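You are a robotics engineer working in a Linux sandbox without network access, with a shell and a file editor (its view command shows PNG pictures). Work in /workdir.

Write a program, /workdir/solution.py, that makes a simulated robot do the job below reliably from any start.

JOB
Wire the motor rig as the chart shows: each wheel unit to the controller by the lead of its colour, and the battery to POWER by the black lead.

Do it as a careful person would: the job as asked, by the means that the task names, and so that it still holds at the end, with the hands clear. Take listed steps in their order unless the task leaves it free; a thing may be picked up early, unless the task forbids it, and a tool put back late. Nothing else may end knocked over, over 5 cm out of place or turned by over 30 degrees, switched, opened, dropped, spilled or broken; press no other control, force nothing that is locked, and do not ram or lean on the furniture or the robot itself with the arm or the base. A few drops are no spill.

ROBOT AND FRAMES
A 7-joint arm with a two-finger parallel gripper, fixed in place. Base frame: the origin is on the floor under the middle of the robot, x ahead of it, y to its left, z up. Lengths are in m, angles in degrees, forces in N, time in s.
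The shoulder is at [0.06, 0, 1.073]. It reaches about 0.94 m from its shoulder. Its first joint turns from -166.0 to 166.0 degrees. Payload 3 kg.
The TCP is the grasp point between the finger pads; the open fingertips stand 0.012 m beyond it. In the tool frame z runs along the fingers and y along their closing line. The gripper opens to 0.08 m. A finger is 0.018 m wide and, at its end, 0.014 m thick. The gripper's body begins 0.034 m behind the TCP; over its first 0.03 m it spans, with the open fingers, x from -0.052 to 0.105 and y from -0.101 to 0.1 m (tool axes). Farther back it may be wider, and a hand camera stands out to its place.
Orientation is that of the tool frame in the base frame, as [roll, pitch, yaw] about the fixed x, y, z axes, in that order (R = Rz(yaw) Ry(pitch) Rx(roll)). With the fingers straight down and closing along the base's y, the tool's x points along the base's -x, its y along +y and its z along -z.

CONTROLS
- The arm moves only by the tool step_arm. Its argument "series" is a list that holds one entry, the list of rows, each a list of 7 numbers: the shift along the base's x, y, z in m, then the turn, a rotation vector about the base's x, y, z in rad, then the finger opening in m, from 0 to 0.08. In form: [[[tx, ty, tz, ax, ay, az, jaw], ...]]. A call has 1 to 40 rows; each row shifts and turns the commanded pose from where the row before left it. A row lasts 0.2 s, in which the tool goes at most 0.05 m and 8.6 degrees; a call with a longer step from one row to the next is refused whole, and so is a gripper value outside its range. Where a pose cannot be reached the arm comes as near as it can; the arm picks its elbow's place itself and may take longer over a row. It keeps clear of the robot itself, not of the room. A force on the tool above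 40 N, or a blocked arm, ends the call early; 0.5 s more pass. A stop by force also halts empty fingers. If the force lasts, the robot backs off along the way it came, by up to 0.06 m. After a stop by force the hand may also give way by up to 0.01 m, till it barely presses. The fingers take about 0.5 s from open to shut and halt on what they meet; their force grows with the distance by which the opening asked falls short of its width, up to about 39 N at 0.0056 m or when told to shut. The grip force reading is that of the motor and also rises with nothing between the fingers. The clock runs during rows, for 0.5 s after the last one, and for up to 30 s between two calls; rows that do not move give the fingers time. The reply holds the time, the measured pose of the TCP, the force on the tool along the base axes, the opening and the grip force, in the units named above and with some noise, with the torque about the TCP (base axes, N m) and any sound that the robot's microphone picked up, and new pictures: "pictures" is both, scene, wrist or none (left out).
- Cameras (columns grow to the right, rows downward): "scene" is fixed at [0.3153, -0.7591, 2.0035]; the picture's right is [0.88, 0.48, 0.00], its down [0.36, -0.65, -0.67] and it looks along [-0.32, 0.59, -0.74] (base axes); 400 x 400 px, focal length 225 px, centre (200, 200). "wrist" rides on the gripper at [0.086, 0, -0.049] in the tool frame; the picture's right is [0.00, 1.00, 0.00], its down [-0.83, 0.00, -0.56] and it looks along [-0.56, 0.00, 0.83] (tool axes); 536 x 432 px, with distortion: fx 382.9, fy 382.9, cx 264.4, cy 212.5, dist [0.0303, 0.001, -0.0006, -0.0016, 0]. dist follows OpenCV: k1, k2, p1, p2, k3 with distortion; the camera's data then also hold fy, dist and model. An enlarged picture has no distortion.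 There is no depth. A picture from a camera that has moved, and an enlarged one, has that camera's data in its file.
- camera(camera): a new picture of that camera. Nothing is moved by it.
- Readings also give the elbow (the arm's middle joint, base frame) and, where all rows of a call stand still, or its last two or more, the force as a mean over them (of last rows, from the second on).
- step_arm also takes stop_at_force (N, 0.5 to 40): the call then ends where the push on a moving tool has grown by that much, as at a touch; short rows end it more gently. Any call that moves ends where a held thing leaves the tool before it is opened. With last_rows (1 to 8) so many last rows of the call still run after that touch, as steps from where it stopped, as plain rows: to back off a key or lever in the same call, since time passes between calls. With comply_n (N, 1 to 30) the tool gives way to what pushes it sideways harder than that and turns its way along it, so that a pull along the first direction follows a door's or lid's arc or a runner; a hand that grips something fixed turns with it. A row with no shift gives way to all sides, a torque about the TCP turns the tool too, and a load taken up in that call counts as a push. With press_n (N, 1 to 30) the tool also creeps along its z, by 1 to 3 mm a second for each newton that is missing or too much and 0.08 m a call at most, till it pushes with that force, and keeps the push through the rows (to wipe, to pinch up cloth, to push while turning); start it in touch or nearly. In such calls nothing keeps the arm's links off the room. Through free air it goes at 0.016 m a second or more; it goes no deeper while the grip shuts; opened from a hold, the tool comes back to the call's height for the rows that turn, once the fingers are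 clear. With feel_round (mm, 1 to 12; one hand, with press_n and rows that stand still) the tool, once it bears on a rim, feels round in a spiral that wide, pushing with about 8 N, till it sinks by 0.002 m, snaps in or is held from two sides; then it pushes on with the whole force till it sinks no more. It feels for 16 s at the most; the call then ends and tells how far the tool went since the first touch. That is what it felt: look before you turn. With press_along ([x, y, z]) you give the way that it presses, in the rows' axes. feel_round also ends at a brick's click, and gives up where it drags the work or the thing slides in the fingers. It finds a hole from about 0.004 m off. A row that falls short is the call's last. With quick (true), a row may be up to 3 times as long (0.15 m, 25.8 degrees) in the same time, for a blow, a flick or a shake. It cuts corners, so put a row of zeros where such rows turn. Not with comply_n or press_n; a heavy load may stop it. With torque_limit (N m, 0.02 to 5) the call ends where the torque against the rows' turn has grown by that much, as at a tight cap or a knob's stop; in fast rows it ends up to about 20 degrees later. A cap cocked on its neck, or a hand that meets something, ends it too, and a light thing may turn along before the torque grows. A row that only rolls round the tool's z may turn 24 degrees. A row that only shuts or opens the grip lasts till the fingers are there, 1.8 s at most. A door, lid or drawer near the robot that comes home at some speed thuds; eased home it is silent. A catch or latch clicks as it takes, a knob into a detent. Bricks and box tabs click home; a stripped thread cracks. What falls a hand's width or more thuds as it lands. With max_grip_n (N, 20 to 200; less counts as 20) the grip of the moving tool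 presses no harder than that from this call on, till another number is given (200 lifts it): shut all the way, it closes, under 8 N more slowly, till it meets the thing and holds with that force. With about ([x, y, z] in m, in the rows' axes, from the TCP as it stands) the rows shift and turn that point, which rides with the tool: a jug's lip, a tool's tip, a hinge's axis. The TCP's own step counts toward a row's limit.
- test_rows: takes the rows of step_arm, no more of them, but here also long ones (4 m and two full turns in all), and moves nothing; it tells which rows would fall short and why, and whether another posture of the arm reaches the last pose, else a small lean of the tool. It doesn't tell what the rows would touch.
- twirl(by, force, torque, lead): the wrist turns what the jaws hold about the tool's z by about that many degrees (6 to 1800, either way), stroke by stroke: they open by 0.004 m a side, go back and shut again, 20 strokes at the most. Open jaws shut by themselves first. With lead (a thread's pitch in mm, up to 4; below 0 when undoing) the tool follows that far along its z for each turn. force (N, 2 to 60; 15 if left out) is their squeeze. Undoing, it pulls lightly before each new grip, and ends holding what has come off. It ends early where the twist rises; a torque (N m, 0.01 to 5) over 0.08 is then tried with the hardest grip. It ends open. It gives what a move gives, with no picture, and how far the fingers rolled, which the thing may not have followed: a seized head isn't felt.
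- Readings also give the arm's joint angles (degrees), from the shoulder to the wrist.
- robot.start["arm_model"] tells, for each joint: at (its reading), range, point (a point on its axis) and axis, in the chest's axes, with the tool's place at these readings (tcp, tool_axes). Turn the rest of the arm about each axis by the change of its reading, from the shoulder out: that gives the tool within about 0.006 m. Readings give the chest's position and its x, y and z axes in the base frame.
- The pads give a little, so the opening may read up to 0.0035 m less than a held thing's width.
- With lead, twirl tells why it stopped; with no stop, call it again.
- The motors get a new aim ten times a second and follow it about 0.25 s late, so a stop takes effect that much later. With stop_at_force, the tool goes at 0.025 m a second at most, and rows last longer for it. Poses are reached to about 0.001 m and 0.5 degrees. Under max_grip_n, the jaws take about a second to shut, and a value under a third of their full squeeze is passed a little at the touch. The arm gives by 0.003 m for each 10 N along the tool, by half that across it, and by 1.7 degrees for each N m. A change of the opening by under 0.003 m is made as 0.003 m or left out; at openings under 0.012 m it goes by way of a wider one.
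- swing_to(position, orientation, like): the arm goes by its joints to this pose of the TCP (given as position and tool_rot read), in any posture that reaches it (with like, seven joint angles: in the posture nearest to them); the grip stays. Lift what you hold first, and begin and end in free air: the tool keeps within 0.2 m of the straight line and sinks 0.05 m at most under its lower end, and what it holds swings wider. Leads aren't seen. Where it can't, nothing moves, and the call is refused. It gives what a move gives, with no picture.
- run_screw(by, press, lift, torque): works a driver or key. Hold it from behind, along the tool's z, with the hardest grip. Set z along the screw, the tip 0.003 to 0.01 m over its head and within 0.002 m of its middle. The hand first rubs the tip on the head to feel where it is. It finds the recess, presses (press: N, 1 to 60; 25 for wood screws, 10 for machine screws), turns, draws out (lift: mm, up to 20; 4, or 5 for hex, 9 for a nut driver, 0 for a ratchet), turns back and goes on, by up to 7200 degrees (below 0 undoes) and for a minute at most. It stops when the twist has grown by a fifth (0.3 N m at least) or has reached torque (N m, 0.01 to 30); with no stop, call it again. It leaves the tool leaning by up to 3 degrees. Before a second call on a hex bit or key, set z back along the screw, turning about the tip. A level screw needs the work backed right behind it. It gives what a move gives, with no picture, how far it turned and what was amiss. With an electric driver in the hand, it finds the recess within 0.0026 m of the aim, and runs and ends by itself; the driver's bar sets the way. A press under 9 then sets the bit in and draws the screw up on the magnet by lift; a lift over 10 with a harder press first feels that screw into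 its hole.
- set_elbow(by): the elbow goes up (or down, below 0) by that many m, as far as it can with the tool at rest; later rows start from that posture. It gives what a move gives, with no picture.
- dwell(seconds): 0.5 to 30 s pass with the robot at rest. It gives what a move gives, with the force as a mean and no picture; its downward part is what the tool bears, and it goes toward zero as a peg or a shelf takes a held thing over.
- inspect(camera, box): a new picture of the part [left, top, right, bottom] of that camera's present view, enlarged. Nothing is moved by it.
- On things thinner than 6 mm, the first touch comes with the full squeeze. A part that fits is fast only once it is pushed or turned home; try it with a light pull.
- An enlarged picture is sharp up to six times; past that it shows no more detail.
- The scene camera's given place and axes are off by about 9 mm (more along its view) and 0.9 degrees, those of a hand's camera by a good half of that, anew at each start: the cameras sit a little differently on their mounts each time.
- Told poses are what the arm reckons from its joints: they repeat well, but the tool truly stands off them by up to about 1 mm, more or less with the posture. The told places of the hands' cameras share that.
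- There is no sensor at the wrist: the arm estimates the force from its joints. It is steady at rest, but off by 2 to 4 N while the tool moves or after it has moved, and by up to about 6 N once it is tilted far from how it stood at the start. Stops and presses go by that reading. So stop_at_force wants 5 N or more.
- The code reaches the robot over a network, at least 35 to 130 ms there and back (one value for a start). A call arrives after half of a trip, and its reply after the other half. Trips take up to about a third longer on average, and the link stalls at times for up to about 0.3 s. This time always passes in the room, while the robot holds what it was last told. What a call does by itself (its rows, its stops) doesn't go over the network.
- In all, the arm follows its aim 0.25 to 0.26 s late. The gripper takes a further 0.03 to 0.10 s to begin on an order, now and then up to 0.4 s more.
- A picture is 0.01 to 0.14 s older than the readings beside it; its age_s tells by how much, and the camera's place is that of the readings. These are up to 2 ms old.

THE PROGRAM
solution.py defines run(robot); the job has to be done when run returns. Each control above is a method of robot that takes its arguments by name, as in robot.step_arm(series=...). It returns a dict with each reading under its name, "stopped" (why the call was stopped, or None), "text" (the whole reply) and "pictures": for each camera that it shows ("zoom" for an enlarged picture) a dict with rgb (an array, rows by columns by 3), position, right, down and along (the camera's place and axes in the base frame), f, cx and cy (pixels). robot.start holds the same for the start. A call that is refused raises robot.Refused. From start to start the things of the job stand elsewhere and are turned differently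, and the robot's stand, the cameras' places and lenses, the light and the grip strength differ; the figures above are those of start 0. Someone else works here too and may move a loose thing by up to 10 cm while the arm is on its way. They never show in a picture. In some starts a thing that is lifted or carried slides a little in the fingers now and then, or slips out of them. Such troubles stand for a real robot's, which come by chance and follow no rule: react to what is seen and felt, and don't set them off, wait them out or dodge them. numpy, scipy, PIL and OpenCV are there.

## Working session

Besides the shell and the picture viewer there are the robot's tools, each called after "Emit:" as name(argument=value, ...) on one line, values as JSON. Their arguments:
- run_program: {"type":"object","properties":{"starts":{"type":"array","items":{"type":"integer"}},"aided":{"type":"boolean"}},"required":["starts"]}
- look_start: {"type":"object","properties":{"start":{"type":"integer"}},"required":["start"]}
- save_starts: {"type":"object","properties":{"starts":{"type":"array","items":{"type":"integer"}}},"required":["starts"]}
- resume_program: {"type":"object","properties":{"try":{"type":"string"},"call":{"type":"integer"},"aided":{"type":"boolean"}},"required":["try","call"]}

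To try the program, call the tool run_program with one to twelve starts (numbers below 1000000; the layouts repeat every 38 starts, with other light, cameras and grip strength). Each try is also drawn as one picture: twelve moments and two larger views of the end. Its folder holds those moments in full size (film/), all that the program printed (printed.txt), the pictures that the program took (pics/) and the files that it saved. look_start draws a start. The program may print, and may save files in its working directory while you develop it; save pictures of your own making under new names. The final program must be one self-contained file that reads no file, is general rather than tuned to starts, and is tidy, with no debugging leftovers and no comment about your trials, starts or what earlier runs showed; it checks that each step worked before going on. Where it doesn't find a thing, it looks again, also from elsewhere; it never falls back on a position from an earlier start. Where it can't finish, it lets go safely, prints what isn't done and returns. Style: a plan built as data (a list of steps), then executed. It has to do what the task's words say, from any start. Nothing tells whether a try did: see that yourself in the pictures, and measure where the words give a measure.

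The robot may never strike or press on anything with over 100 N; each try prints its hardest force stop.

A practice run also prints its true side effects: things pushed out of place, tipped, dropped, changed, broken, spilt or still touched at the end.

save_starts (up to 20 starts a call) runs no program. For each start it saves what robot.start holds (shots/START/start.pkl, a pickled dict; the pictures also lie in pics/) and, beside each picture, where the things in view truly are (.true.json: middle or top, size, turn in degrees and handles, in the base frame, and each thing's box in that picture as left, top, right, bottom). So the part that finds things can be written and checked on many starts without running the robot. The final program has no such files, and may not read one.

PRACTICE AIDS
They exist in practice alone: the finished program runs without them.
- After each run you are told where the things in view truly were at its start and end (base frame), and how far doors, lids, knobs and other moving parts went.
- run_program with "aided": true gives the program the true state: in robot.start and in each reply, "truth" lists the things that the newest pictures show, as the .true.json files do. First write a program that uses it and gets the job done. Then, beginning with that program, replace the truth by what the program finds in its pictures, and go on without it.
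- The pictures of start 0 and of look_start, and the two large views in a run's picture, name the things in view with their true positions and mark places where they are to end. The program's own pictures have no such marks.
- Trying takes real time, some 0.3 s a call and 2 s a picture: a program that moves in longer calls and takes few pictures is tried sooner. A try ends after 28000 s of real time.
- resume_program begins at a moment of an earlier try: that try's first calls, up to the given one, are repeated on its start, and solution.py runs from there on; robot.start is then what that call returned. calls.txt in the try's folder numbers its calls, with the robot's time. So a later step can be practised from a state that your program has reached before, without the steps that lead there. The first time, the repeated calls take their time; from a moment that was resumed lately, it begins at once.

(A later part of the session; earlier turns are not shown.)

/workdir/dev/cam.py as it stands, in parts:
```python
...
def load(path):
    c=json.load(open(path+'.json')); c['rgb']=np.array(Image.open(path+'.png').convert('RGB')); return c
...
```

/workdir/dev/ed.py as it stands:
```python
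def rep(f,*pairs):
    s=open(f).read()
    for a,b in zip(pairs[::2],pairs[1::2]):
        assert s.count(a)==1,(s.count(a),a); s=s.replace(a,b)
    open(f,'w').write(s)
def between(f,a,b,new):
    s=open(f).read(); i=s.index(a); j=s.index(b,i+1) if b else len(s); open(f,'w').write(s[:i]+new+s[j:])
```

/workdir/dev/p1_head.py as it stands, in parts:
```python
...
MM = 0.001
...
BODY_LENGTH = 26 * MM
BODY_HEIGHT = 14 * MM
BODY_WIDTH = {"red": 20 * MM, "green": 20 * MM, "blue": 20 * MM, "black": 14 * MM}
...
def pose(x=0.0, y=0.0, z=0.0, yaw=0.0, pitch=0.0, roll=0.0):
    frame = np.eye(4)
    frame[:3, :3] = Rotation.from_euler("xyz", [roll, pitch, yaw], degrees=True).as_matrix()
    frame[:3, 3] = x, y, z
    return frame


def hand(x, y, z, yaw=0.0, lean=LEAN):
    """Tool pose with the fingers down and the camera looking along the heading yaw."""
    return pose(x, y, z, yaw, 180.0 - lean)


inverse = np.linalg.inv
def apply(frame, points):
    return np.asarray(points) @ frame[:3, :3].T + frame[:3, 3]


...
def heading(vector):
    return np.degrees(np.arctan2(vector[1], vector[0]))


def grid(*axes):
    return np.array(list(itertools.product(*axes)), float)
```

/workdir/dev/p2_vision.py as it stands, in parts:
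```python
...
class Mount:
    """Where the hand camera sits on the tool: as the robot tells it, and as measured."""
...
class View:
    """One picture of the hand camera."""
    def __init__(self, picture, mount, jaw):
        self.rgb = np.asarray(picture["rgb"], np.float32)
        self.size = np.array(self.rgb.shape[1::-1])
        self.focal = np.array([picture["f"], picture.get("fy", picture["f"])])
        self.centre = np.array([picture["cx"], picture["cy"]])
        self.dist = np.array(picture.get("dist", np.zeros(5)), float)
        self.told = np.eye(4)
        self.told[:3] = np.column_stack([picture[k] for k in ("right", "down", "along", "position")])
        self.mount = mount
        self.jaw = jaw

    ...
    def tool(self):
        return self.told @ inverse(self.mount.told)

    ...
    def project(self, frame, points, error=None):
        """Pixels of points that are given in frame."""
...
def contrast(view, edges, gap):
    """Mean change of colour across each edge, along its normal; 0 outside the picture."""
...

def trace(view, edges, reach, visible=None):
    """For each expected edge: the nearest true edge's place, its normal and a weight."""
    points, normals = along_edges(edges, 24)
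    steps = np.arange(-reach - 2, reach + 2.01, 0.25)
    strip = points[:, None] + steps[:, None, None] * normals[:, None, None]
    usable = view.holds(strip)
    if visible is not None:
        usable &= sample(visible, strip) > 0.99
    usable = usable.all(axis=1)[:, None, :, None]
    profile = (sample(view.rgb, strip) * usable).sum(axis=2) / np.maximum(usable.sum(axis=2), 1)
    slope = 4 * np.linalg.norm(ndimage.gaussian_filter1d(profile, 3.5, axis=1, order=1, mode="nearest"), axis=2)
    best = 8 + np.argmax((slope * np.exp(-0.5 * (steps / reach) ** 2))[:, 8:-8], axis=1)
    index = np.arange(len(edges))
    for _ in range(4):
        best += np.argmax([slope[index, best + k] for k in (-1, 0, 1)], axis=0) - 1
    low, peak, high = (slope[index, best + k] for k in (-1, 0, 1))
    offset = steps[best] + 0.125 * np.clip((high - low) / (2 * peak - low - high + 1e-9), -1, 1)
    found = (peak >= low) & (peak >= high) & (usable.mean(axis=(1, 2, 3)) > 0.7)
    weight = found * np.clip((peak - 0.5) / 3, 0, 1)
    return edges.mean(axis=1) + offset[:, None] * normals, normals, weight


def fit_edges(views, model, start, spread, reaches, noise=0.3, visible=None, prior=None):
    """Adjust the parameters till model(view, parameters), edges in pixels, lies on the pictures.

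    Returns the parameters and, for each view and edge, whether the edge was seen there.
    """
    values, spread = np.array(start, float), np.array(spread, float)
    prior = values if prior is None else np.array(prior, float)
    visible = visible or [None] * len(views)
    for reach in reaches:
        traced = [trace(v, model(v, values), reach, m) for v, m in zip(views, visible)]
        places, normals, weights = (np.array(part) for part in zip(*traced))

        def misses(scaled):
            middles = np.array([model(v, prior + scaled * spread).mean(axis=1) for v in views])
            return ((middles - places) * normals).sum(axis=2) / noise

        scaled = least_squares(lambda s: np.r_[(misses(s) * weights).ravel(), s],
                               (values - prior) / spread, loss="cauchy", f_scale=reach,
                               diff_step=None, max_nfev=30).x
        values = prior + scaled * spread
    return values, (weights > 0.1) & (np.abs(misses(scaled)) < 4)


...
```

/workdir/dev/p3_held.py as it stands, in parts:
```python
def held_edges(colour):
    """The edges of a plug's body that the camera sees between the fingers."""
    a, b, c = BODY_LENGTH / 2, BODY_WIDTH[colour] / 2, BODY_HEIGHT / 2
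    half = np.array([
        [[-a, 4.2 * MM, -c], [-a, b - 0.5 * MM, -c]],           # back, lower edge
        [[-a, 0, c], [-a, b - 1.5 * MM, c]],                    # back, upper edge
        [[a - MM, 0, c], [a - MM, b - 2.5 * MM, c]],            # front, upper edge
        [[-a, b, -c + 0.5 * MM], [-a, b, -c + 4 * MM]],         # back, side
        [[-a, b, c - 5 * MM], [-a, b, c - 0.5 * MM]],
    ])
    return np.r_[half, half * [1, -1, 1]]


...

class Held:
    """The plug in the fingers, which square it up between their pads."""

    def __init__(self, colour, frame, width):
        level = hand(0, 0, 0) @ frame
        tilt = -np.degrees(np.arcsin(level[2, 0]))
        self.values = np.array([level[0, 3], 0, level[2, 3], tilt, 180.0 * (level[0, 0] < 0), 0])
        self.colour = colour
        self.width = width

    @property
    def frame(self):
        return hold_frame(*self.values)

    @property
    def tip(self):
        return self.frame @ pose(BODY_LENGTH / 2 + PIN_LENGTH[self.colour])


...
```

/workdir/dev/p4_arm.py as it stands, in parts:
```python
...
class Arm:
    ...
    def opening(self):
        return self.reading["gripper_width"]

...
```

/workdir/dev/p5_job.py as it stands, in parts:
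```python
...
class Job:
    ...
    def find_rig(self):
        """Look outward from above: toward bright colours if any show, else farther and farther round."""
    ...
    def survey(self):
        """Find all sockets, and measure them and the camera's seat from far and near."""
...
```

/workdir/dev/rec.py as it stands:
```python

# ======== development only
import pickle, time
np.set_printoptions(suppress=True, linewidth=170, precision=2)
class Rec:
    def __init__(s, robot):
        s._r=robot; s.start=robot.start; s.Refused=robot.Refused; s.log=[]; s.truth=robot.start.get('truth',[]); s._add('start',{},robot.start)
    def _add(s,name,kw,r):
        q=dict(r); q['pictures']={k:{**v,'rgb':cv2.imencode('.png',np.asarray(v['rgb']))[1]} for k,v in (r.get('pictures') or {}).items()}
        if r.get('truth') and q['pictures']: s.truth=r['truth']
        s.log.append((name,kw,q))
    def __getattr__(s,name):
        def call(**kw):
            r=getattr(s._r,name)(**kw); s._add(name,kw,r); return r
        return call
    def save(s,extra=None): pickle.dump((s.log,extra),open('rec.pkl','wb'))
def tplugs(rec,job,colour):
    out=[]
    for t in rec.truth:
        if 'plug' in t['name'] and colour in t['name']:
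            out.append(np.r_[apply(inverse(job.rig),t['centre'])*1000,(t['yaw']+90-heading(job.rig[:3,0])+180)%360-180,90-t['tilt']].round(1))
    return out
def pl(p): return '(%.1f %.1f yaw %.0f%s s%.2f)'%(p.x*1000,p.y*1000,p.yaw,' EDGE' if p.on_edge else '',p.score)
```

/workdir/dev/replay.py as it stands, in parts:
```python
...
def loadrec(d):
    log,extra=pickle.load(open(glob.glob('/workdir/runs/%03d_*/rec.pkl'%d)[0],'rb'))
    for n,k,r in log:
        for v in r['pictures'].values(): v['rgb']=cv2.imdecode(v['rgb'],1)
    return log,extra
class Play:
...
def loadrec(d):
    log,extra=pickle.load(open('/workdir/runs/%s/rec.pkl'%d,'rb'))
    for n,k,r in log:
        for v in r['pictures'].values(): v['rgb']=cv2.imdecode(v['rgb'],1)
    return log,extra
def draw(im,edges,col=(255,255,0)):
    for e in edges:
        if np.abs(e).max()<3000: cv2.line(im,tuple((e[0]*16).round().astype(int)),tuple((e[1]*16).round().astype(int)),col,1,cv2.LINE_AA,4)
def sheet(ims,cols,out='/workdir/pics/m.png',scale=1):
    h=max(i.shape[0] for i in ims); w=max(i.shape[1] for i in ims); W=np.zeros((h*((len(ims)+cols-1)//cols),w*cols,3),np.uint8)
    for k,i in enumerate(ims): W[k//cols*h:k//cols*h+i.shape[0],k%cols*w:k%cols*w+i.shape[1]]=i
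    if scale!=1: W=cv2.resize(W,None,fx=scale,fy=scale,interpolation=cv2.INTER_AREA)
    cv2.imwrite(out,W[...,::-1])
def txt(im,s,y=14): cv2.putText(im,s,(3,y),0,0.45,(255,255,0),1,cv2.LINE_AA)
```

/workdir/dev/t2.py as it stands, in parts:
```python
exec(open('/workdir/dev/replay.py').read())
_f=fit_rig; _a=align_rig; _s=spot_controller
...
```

View /workdir/runs/012_start0/film.png

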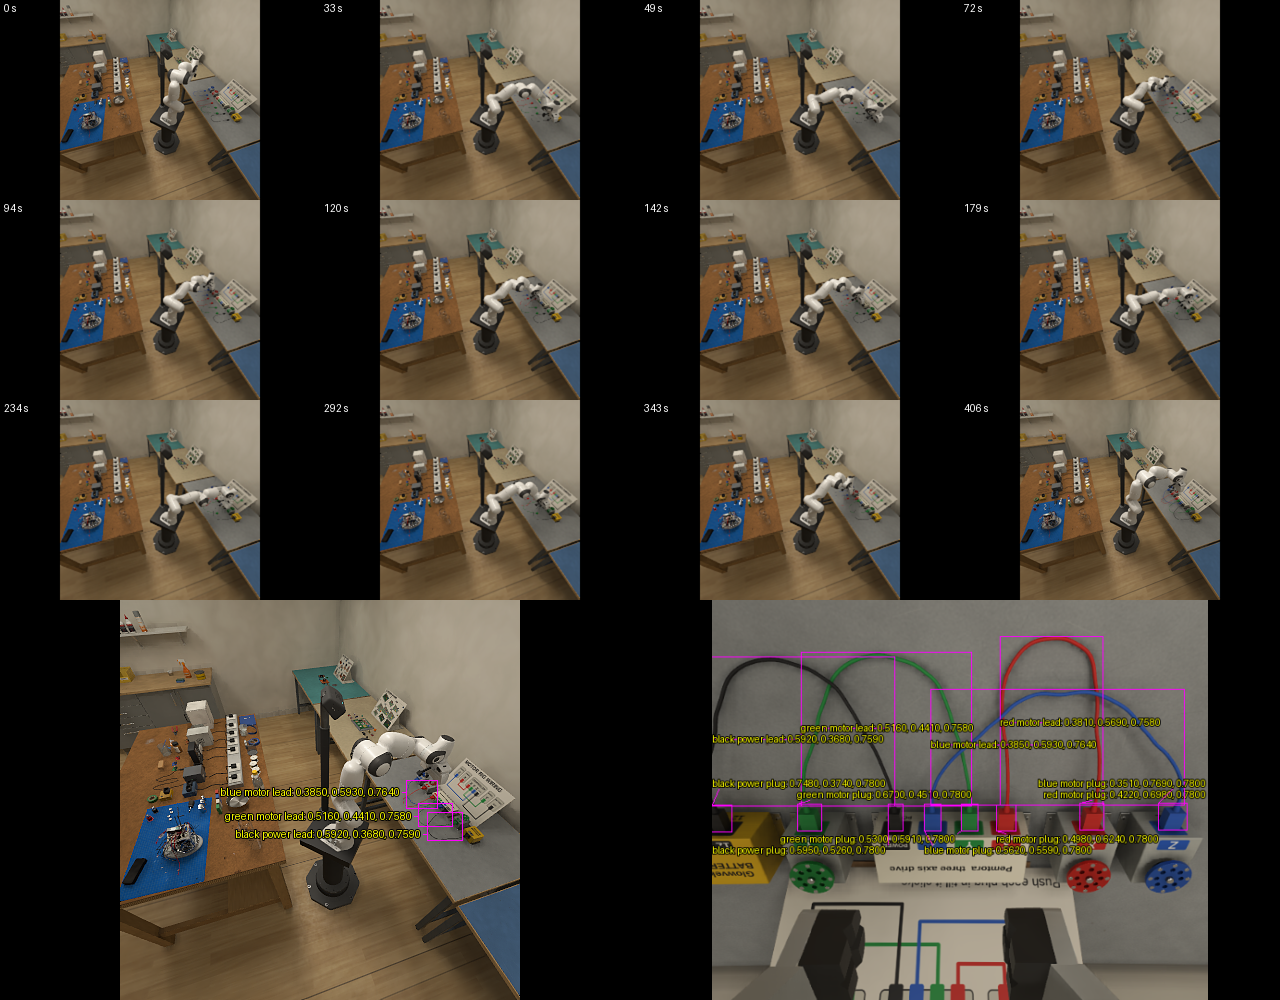

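```bash
cd /workdir/dev; ls -la --time-style=full-iso ../runs/012_*/{printed.txt,rec.pkl} | cut -c24-; cat > mkheld.py <<'E'
# collects the in-hand pictures of runs into held/*.pkl
exec(open('/workdir/dev/replay.py').read())
import os; os.makedirs('/workdir/dev/held',exist_ok=True)
for d in sys.argv[1:]:
    log,ex=loadrec(d); job=Job(Play(log))
    if 'mount' in (ex or {}): job.rig=ex['rig']; job.arm.mount.told,job.arm.mount.error=ex['mount']
    else: job.find_rig(); job.survey()
    out=[]
    for i,(n,k,r) in enumerate(log):
        if 'wrist' in r['pictures']: W=r
        if 'position' in r: R=r
        if n=='inspect' and R['gripper_width']<0.025:
            tr=[t for t in W.get('truth',[])+r.get('truth',[]) if 'plug' in t['name'] and np.linalg.norm(np.subtract(t['centre'],R['position']))<0.025]
            if tr: out.append(dict(run=d,i=i,zoom=r['pictures']['zoom'],wrist=W['pictures']['wrist'],jaw=R['gripper_width'],truth=tr[0],colour=tr[0]['name'].split()[0],mount=(job.arm.mount.told,job.arm.mount.error),rig=job.rig))
    pickle.dump(out,open('/workdir/dev/held/%s.pkl'%d,'wb')); print(d,len(out),job.arm.mount.error*[1e3,1e3,1e3,1,1,1],job.rig[2,3])
E
python3 mkheld.py 012_start0 012_start10 012_start13; python3 - <<'E'
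exec(open('/workdir/dev/replay.py').read())
ims=[]
for d,ks in (('0',(0,1,4,5,8)),('10',(0,1,6,8,9)),('13',(0,18,21,22,25))):
    H=pickle.load(open('/workdir/dev/held/012_start%s.pkl'%d,'rb'))
    for k in ks:
        im=H[k]['zoom']['rgb']; print(im.shape,round(H[k]['zoom']['f']),end=' '); im=(255*(im/255)**0.6).astype(np.uint8); im=cv2.resize(im,None,fx=360/max(im.shape),fy=360/max(im.shape),interpolation=cv2.INTER_AREA); txt(im,'%s %d'%(d,H[k]['i'])); ims.append(im)
sheet(ims,5)
E
```

```text
t       53 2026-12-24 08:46:53.631260010 +0000 ../runs/012_start0/printed.txt
t 10640185 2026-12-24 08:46:53.639260010 +0000 ../runs/012_start0/rec.pkl
t      196 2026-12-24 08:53:26.935278812 +0000 ../runs/012_start10/printed.txt
t 19326227 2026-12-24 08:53:26.959278813 +0000 ../runs/012_start10/rec.pkl
t      707 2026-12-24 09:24:52.875368972 +0000 ../runs/012_start13/printed.txt
t 36203314 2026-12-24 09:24:52.919368974 +0000 ../runs/012_start13/rec.pkl
012_start0 11 [ 0.67  6.65 -2.14  0.11  0.16 -0.21] 0.7798641816311851
012_start10 22 [-6.95  0.87 11.11  0.09  0.26  0.27] 0.7801682456304645
012_start13 52 [-2.15 -1.05  8.95 -0.41  0.18 -0.37] 0.780108845936858
(434, 536, 3) 987 (434, 536, 3) 982 (434, 536, 3) 987 (434, 536, 3) 1006 (434, 536, 3) 982 (434, 536, 3) 1037 (434, 536, 3) 1056 (434, 536, 3) 1043 (434, 536, 3) 1204 (434, 536, 3) 1037 (434, 536, 3) 1144 (434, 536, 3) 1098 (434, 536, 3) 1106 (434, 536, 3) 1106 (434, 536, 3) 1084 
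```

View /workdir/pics/m.png

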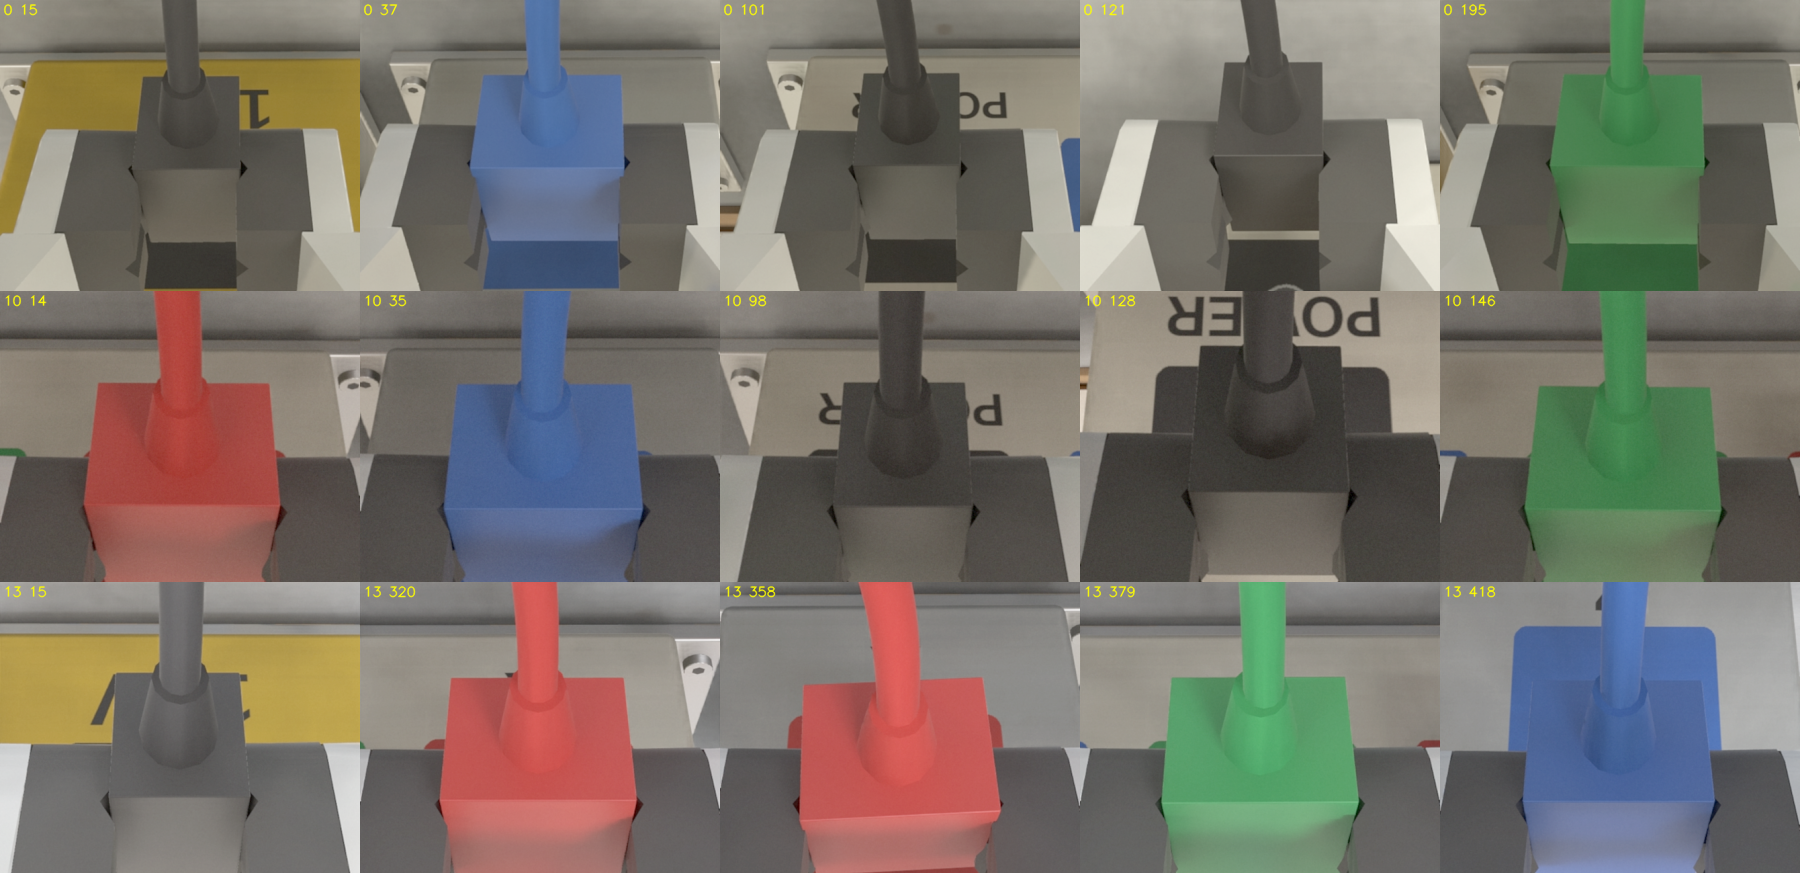

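```bash
cd /workdir/dev; python3 - <<'E'
from ed import *
between('p3_held.py','def held_edges','class Held','''# ---------------------------------------------------------------- the plug in the fingers

def held_edges(colour):
    """The edges of a plug that the camera sees between the fingers. The front one is the last of each half."""
    a, b, c = BODY_LENGTH / 2 / MM, BODY_WIDTH[colour] / 2 / MM, BODY_HEIGHT / 2 / MM
    half = MM * np.array([
        [[-a, 4.2, -c], [-a, b - 0.5, -c]],         # back face, below
        [[-a, 0, c], [-a, b - 1.2, c]],             # back face, above
        [[-a, b, 0.5 - c], [-a, b, 3.5 - c]],       # back face, side
        [[-a, b, -1], [-a, b, 2.5]],
        [[-a, b, 2.5], [-a, b, c - 1.2]],
        [[-a - 2, 3.75, 0.5], [-a - 8, 3.0, 0.5]],  # outline of the sleeve
        [[a - 1, 0, c], [a - 1, b - 2.5, c]],       # front
    ])
    return np.r_[half, half * [1, -1, 1]]


def hold_frame(x, y, z, tilt, yaw=0.0, roll=0.0):
    """A plug in the tool's frame, from its place and nose-down tilt with the hand at its usual lean."""
    return inverse(hand(0, 0, 0)) @ pose(x, y, z, yaw, tilt, roll)


def fit_held(view, colour, guess):
    """Measure how the plug sits in the fingers: hold_frame's values, and the share of its edges that fit."""
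    edges = held_edges(colour)
    rear = edges[:, 0, 0] < 0
    level = view.tool @ inverse(hand(0, 0, 0))

    def strengths(tried, gap):
        turns = Rotation.from_euler("xyz", tried[:, [5, 3, 4]], degrees=True).as_matrix()
        points = np.einsum("nij,ekj->neki", turns, edges[rear]) + tried[:, None, None, :3]
        return np.log1p(np.linalg.norm(contrast(view, view.project(level, points), gap), axis=-1) / 2).sum(axis=1)

    def model(view, values):
        return view.project(view.tool @ hold_frame(*values), edges)

    steps = np.arange(-7, 7.1, 0.5) * MM
    tried = np.r_[guess[:4], 0, 0] * [1, 0, 1, 1, 0, 0] + grid(2 * steps[4:-4], [0], steps, np.arange(-36, 37, 4), [0], [0])
    score = strengths(tried, 5)
    starts = [np.array(guess)]
    for _ in range(3):
        starts.append(tried[np.argmax(score)])
        score[np.all(np.abs(tried - starts[-1])[:, :4] < [2.5 * MM, 1, 2.5 * MM, 10], axis=1)] = 0
    fits = []
    for best in starts:
        for size, gap in ((1.0, 3), (0.4, 1.5)):
            steps = np.arange(-3, 3.1) * size
            tried = best + grid(0.5 * MM * steps, 0.25 * MM * steps[2:-2], 0.4 * MM * steps, 1.5 * steps, [0], 2 * steps[2:-2])
            best = tried[np.argmax(strengths(tried, gap))]
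        values, seen = fit_edges([view], model, best, [3 * MM, 0.5 * MM, 3 * MM, 10, 0.3, 2], (2.5, 2),
                                 prior=best * [1, 0, 1, 1, 0, 0], faint=True)
        fits.append((strengths(values[None], 1.2)[0], values, seen[0, rear].mean()))
    return max(fits, key=lambda fit: fit[0])[1:]


''')
rep('p2_vision.py','def trace(view, edges, reach, visible=None):','def trace(view, edges, reach, visible, faint):',
'''gaussian_filter1d(profile, 3.5,''','''gaussian_filter1d(profile, 3.5,''',
'np.clip((peak - 0.5) / 3, 0, 1)','np.clip((peak - 0.3) / 1.5 if faint else (peak - 0.5) / 3, 0, 1)',
'visible=None, prior=None):','visible=None, prior=None, faint=False):','reach, m) for','reach, m, faint) for')
E
cat > th.py <<'E'
exec(open('/workdir/dev/replay.py').read())
U=np.array([1e3,1e3,1e3,1,1,1]); ims=[]; pats=[a for a in sys.argv[1:] if a!='-v']
def heldview(h,k='zoom'):
    m=Mount(); m.told,m.error=h['mount']; return View(h[k],m,h['jaw'])
for f in sorted(sum((glob.glob('/workdir/dev/held/%s.pkl'%p) for p in pats),[])):
    E=[]; t0=time.time(); H=pickle.load(open(f,'rb'))
    for h in H:
        v=heldview(h); val,q=fit_held(v,h['colour'],np.array([2,0,-10.5,0,0,0])/U); P=v.tool@hold_frame(*val); t=h['truth']
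        e=np.r_[(apply(P,[-0.0005,0,0])-t['centre'])@h['rig'][:3,:3]*1000,np.degrees(np.arcsin(-P[2,0]))-90+t['tilt'],heading(P[:3,0])-90-t['yaw']]; E.append(e)
        bad=abs(e[3])>1.8 or abs(e[2])>1.3 or abs(e[0])>1.5 or q<0.7
        if bad or '-v' in sys.argv:
            print(' ',h['i'],h['colour'],(val*U).round(1),'q%.2f'%q,e.round(1))
            im=(255*(v.rgb/255)**0.6).astype(np.uint8); draw(im,v.project(P,held_edges(h['colour']))); txt(im,'%s %d'%(h['run'],h['i'])); ims.append(im)
    E=np.array(E); print(f.split('/')[-1],len(E),'median',np.median(E,0),'std',E.std(0),'t %.1f'%((time.time()-t0)/len(E)))
if ims: sheet(ims[:8],4,scale=0.85)
E
python3 th.py '012*'; sed -n '/^\[35[0-9]\]/,/^\[372\]/p' ../runs/012_start13/log.txt; grep -E "STOP|TROUBLE|heard" ../runs/012_start1*/log.txt | grep -v "as was asked" | cut -c1-330
```

```text
  37 blue [ 1.8  0.  -9.2 -1.8 -0.2  0.1] q0.92 [-0.5  0.9  0.4 -2.  -0.2]
  195 green [ 1.8  0.2 -9.  -3.3 -0.1  0.5] q0.75 [-0.   1.2  0.6 -2.2  0.8]
012_start0.pkl 11 median [-0.51  0.81  0.62 -1.06 -0.04] std [0.46 0.33 0.43 1.15 0.52] t 0.7
  45 blue [ -1.8  -0.6 -11.2   8.   -0.5  -0.7] q0.92 [-4.6 -1.  -1.1  8.  -0.5]
  81 blue [  1.8   0.1 -11.6  -5.2   0.1   0.4] q0.75 [-0.4  0.5  0.5 -1.8  0. ]
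  116 black [ -2.2   0.2 -17.3 -40.1   0.9   2.4] q0.75 [ -0.5   0.1  -7.7 -41.8   1.3]
  128 black [ -4.6   0.1 -10.8 -38.6  -1.8  -3.3] q0.75 [ -6.1  -0.3  -2.2 -40.3  -2.5]
  204 black [ -4.3  -0.2 -16.3 -38.8  -0.1   0.9] q0.67 [ -2.6  -1.   -8.6 -38.1  -0.9]
  215 black [ -9.   -0.1 -14.3 -37.9  -0.    1.1] q0.75 [ -8.   -0.5  -8.3 -36.9   0.2]
  277 red [  2.4   0.1 -10.5  -3.1  -0.4  -0.1] q0.92 [-0.3 -0.5  0.6 -1.9  0.7]
012_start10.pkl 22 median [-0.48 -0.35  0.52 -1.61  0.1 ] std [ 2.14  0.39  3.02 15.11  0.77] t 0.7
  61 black [  0.8  -0.1 -10.2   3.9  -0.2   0.2] q0.75 [-0.6 -0.2 -0.7  3.9 -0.1]
  80 black [ -2.6  -0.3 -17.7 -35.    1.2   3.4] q0.67 [ -0.8  -0.9  -8.8 -34.9   2.2]
  168 black [  0.9  -0.  -11.7   7.2   0.3   0.2] q0.83 [-1.3 -0.  -1.7  7.1  0.4]
  185 black [ -5.9  -0.2 -15.6 -32.6   2.5   2.8] q0.75 [ -5.4  -0.1  -7.5 -32.9   3.5]
  197 black [ -1.5  -0.4 -18.8 -36.2   0.3   3.6] q0.50 [  0.7  -0.6  -9.2 -35.5   1.1]
  219 black [  1.2  -0.1 -11.4   6.6   0.2  -0.1] q0.92 [-0.4 -0.4 -1.   6.6  0.5]
  236 black [ -3.4  -0.3 -18.2 -34.6   0.2   3.8] q0.42 [ -1.6   0.2  -9.9 -35.1   0.7]
  330 red [ 1.2 -0.  -9.7 -3.4  0.1  0.2] q0.92 [-0.7 -0.1  0.5 -2.1  0.1]
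  358 red [ 0.3 -0.1 -9.7  3.5 -0.  -2.5] q0.83 [-0.5 -0.2  0.6 -2.3 -0.2]
  410 blue [  1.7   0.1 -12.5   6.4   0.    0.3] q0.83 [-0.2 -0.3 -1.4  6.5  0.3]
  453 black [ -1.9  -0.5 -17.9 -40.6  -1.   -0.5] q0.67 [ -0.4  -0.2  -8.3 -40.1  -0.7]
  461 black [ -3.8  -0.6 -13.5 -32.1  -0.3   0.8] q0.67 [ -5.2  -1.2  -4.3 -32.1   0.4]
  507 black [ -4.3  -0.4 -15.  -41.8   0.1   0.3] q0.67 [ -5.6  -0.9  -4.2 -41.3   0.1]
  546 black [ -4.9  -0.2 -15.9 -41.2  -1.3  -1.3] q0.67 [ -3.2   0.3  -7.6 -41.6  -1.5]
  554 black [ -3.8  -0.6 -13.8 -31.9  -1.1  -1.9] q0.67 [ -4.7  -0.3  -4.2 -32.2  -1.3]
  596 black [ -5.9  -0.2 -14.8 -41.7  -1.2  -2.1] q0.58 [ -5.3  -0.4  -7.5 -41.1  -2.7]
  604 black [ -3.4  -0.6 -13.4 -32.3  -1.3  -1.7] q0.58 [ -4.8  -0.5  -4.1 -31.2  -1.4]
  645 black [ -0.6   0.  -17.2 -41.9  -0.5  -2.1] q0.67 [  0.4   0.   -7.6 -41.5  -1.3]
  657 black [ -3.8  -0.4 -12.8 -35.1  -1.3  -1.6] q0.67 [ -4.8   0.3  -3.5 -34.8  -1.2]
  696 black [ -4.6  -0.1 -16.7 -40.9  -0.2   0.9] q0.58 [ -3.   -0.1  -8.2 -41.4   0.4]
  704 black [  1.3  -0.4 -15.8 -33.5  -0.2  -0.2] q0.75 [  0.4  -0.5  -5.  -33.7  -0. ]
  729 green [  1.9   0.  -10.9  -2.8   0.7   0.4] q0.92 [-0.3  0.3  0.1 -1.9 -0.3]
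012_start13.pkl 52 median [-0.14 -0.09 -0.04 -1.15  0.12] std [ 1.91  0.4   3.31 16.94  0.92] t 0.7
[351] CONNECT red lead to the wheel unit
[352]   saw red (-49.5 127.9 yaw -35 s0.96) [-50.6 127.9 -33.2 -35.1   0. ] [-13.9  69.9  -1.2  -0.1  -3. ]
[356]   picked True 0.0191 39.3 [  0.59   0.   -10.69   5.62   0.     0.  ]
[358]   hold [ 0.39 -0.13 -9.79  3.72  0.06 -2.46] 1101111011 err [-0.27 -0.25  0.62] -2.1 yaw -0.1
[361]        [-1.7  0.2 -0.3] F [-0.1 -0.8  0.4] 
[362]        [ 0.1 -0.2 -0.5] F [-1.1 -0.4  0.4] 
[363]        [0.5 0.1 0.6] F [-4.2 -1.3  2.8] 
[364]        [ 1.7 -0.   0.5] F [-4.1  0.3  2. ] 
[365]        [2.3 0.1 0.4] F [-8.8 -4.   4.2] 
[366]        [2.8 0.  0.4] F [-10.7  -3.9   3.6] 
[367]        [3.9 0.3 0.4] F [-11.3  -2.8   4. ] 
[368]        [4.4 0.3 0.4] F [-12.7  -3.2   5.3] 
[369]        [ 7.7 -0.1  0.4] F [-10.9  -2.1   3.9] snap
[370]        [ 7.7 -0.1  0.4] F [-2.1 -0.4  0.3] 
[372] CONNECT green lead to the controller
../runs/012_start10/log.txt:[85]     STOP stopped in row 2: it sank and bears again, or is held from two sides; the commanded pose is now the measured one
../runs/012_start10/log.txt:[120]     STOP stopped in row 2: it sank and bears again, or is held from two sides; the commanded pose is now the measured one
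../runs/012_start10/log.txt:[132]     STOP stopped in row 2: it sank and bears again, or is held from two sides; the commanded pose is now the measured one
../runs/012_start10/log.txt:[227]     heard thud
../runs/012_start10/log.txt:[338]     STOP stopped in row 2: it sank and bears again, or is held from two sides; the commanded pose is now the measured one
../runs/012_start13/log.txt:[96]     STOP stopped in row 2: it sank and bears again, or is held from two sides; the commanded pose is now the measured one
../runs/012_start13/log.txt:[313]   TROUBLE in connect the plug does not go in
../runs/012_start13/log.txt:[342]     STOP stopped in row 2: it sank and bears again, or is held from two sides; the commanded pose is now the measured one
../runs/012_start13/log.txt:[422]     STOP stopped in row 2: it sank and bears again, or is held from two sides; the commanded pose is now the measured one
../runs/012_start13/log.txt:[566]     STOP stopped in row 4: the force on the tool passed its limit at 40 N (the readings are from after the stop); the commanded pose is now the measured one
../runs/012_start13/log.txt:[716]     STOP stopped in row 4: the force on the tool passed its limit at 40 N (the readings are from after the stop); the commanded pose is now the measured one
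../runs/012_start13/log.txt:[722]   TROUBLE in connect the plug does not go in
../runs/012_start13/log.txt:[755]     STOP stopped in row 2: it sank and bears again, or is held from two sides; the commanded pose is now the measured one
../runs/012_start13/log.txt:[783]     STOP stopped in row 2: it sank and bears again, or is held from two sides; the commanded pose is now the measured one
../runs/012_start13/log.txt:[824]     STOP stopped in row 2: it sank and bears again, or is held from two sides; the commanded pose is now the measured one
```

View /workdir/pics/m.png

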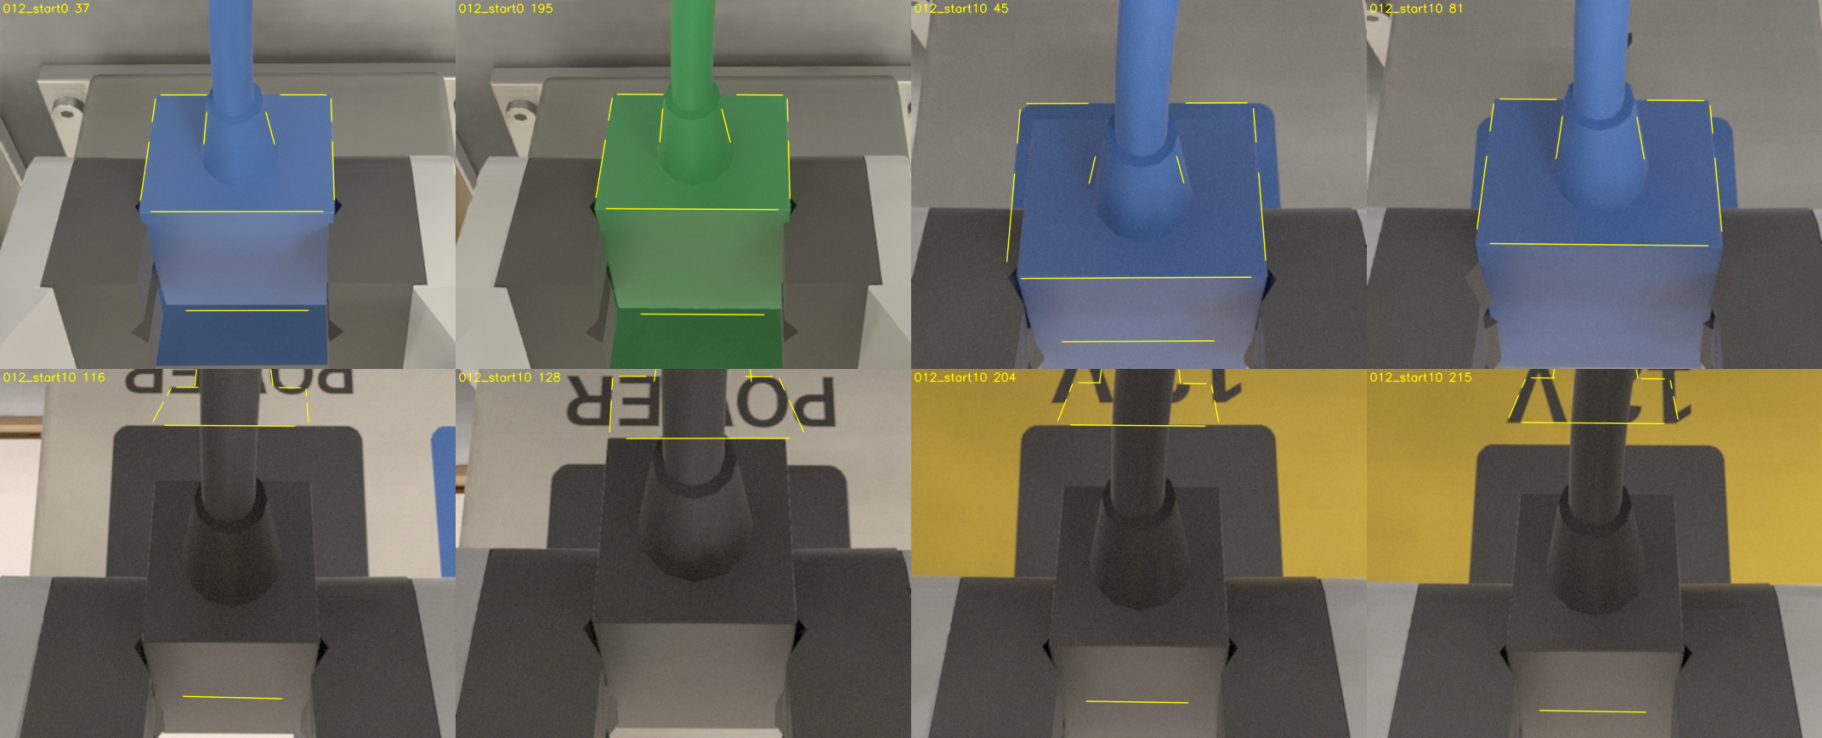

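```bash
cd /workdir/dev; cat > th2.py <<'E'
exec(open('/workdir/dev/replay.py').read())
U=np.array([1e3,1e3,1e3,1,1,1])
def heldview(h,k='zoom'):
    m=Mount(); m.told,m.error=h['mount']; return View(h[k],m,h['jaw'])
for f in sorted(glob.glob('/workdir/dev/held/%s.pkl'%sys.argv[1])):
    H=pickle.load(open(f,'rb')); L=open('/workdir/runs/%s/log.txt'%H[0]['run']).read().split('\n'); n=0
    for h in H:
        k=[j for j,l in enumerate(L) if l.startswith('[%d]   hold'%h['i'])][0]
        if 'picked' not in L[k-1]: continue
        if h['colour']=='black':
            n+=1
            if n>3: continue
        g=np.array(L[k-1].split('[')[2].strip(']').split(),float)/U
        v=heldview(h); val,q=fit_held(v,h['colour'],g); E=held_edges(h['colour'])
        model=lambda v,p: v.project(v.tool@hold_frame(*p),E)
        pl_,nr,w=trace(v,model(v,val),2.5,None,True); a=trace(v,model(v,val),9,None,True)
        for j in (6,13): pl_[j],nr[j],w[j]=a[0][j],a[1][j],a[2][j]
        w2=w.copy(); w2[[5,12]]=0
        def res(p): return ((model(v,p).mean(1)-pl_)*nr).sum(1)
        W=w2*np.array([1,1,.05,.05,.05,0,1]*2)
        p=least_squares(lambda p:np.r_[res(p/U)*W,(p[3]-g[3])/0.05],val*U).x; r=res(p/U)*(w>0.2)
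        print(h['run'][4:],h['colour'][:3],'free-g',((val-g)*U)[[0,2,3]].round(1),'fixed-g',(p-g*U).round(1),'res px',((r[:7]+r[7:]*-1)/2).round(1))
E
python3 th2.py '012*'
```

```text
start0 bla free-g [ 0.4  0.6 -0.1] fixed-g [ 0.3 -0.5  0.6 -0.  -1.9 -1.6] res px [ 0.1 -0.1  0.4  0.4 -0.9  0.9  0.1]
start0 blu free-g [-0.2  0.9 -1.8] fixed-g [ 0.3  0.   0.2 -0.  -0.1  0.2] res px [ 0.5 -1.1 -0.4 -0.8 -0.8  2.1  0.7]
start0 red free-g [-0.3  0.8 -1.6] fixed-g [ 0.1 -0.   0.3 -0.  -0.1  0. ] res px [ 0.5 -1.   0.1 -0.6 -0.7  3.   0.7]
start0 gre free-g [-0.4  0.2  0.2] fixed-g [-0.4 -0.2  0.2  0.  -1.  -0.5] res px [-0.2  0.5  0.3  0.4 -0.5  1.8 -0.3]
start0 bla free-g [-0.2  0.5  0.1] fixed-g [-0.3  0.4  0.6  0.   1.7  1. ] res px [-0.2  0.4  0.1  0.2 -0.3  1.1 -0.3]
start0 bla free-g [0.1 0.4 0.4] fixed-g [-0.1  1.8  0.5  0.   8.7  4.8] res px [-0.2  0.4 -1.8 -1.8 -2.4  2.2 -0.3]
start0 gre free-g [-0.6  1.4 -3.3] fixed-g [-1.5  0.1  1.2 -0.1 -1.1  0.1] res px [ 2.1 -4.3  2.3  1.2  1.1  1.1  2.9]
start0 blu free-g [-0.2  0.7 -2.1] fixed-g [-1.1 -0.2  0.9 -0.  -2.1 -2. ] res px [ 0.8 -1.6  1.6  1.5  0.8  0.4  1.1]
start0 red free-g [-0.5  1.4 -2.8] fixed-g [-1.2  0.2  1.2 -0.1 -0.1  0.1] res px [ 1.7 -3.6  1.2  0.8  0.7  0.5  2.4]
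start10 red free-g [ 0.1  0.3 -1.2] fixed-g [ 0.9  0.  -0.3 -0.   0.3  0.2] res px [ 0.  -0.  -1.  -1.2 -2.3  1.6  0. ]
start10 blu free-g [-0.1  0.5 -1.7] fixed-g [ 0.9 -0.  -0.4 -0.   0.1 -0.1] res px [ 0.  -0.  -1.6 -2.1 -2.2  2.1  0. ]
start10 blu free-g [-0.1  0.7 -1.8] fixed-g [ 1.  -0.  -0.3 -0.  -0.5 -0.2] res px [ 0.  -0.  -1.8 -2.3 -2.5  2.1  0. ]
start10 bla free-g [-0.3  0.3  0.8] fixed-g [-0.8 -0.2  0.7  0.  -0.7 -0.6] res px [-0.   0.   0.7  0.7  0.5 -0.7  0. ]
start10 gre free-g [ 0.3  0.8 -1.4] fixed-g [ 1.1  0.1  0.1 -0.  -0.1  0.2] res px [ 0.  -0.  -0.8 -1.4 -1.9  2.   0. ]
start10 gre free-g [ 0.3  0.8 -1.7] fixed-g [ 1.3  0.  -0.1 -0.  -0.7  1. ] res px [ 0.  -0.  -0.9 -1.8 -2.4  2.2  0. ]
start10 bla free-g [-0.7  0.9 -1.2] fixed-g [ 0.1 -0.   0.3 -0.  -0.   0.1] res px [ 0.  -0.  -0.9 -0.1 -2.   0.3  0. ]
start10 bla free-g [ 0.6 -0.2 -1.9] fixed-g [ 1.9  0.  -1.3 -0.   0.1  0.2] res px [ 0.  -0.  -1.4 -1.8 -2.6  1.1  0. ]
start10 blu free-g [ 0.1  0.8 -2.8] fixed-g [ 2.   0.2 -0.7 -0.   1.6  0.7] res px [ 0.  -0.  -2.8 -3.4 -4.3  3.2  0. ]
start10 red free-g [-0.1  0.9 -3.1] fixed-g [ 1.9 -0.1 -0.8 -0.  -1.  -0.3] res px [ 0.  -0.  -2.9 -3.8 -4.3  3.1  0. ]
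start10 red free-g [ 0.1  0.9 -1.7] fixed-g [ 1.2  0.   0.  -0.   0.4  0.1] res px [ 0.  -0.  -1.6 -2.2 -2.3  2.5  0. ]
start13 bla free-g [-0.7  0.7 -3.9] fixed-g [ 2.   0.  -1.4 -0.  -0.1 -0. ] res px [ 0.  -0.  -2.7 -2.3 -4.1  4.5  0. ]
start13 bla free-g [-0.9 -0.3  3.8] fixed-g [-3.   0.1  1.5  0.   0.6  0.6] res px [-0.   0.   2.7  4.1  2.5 -2.  -0. ]
start13 bla free-g [-0.6  1.1 -1.9] fixed-g [ 0.6  0.   0.1 -0.   0.1  0.1] res px [ 0.  -0.  -1.5 -0.5 -2.   2.4  0. ]
start13 red free-g [-0.1  1.3 -2.9] fixed-g [ 1.9  0.2 -0.3 -0.   1.2  0.6] res px [ 0.  -0.  -2.6 -3.4 -4.2  3.6  0. ]
start13 red free-g [-0.3  1.  -2.1] fixed-g [ 0.7 -0.1  0.1 -0.   0.1 -2.5] res px [ 0.  -0.  -1.4 -2.  -2.1  2.1  0. ]
start13 gre free-g [-0.2  0.9 -1.3] fixed-g [ 0.6  0.1  0.2 -0.   0.7  0.1] res px [ 0.  -0.  -0.7 -1.6 -1.7  2.2  0. ]
start13 blu free-g [-0.1  0.9 -1.7] fixed-g [ 1.1  0.1  0.  -0.  -0.1  0.1] res px [ 0.  -0.  -1.6 -2.1 -2.2  2.2  0. ]
start13 gre free-g [-0.2  1.2 -2.9] fixed-g [ 1.8  0.2 -0.4 -0.   1.2  0.6] res px [ 0.  -0.  -2.4 -3.2 -4.   5.1  0. ]
start13 blu free-g [-0.2  1.1 -3.3] fixed-g [ 2.   0.1 -0.7 -0.   0.7  0.4] res px [ 0.  -0.  -3.  -3.8 -4.6  2.6  0. ]
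start13 blu free-g [-0.9  0.8 -0.9] fixed-g [-0.3  0.   0.4 -0.  -0.3  0.1] res px [ 0.  -0.  -0.7 -1.  -1.3  2.   0. ]
```

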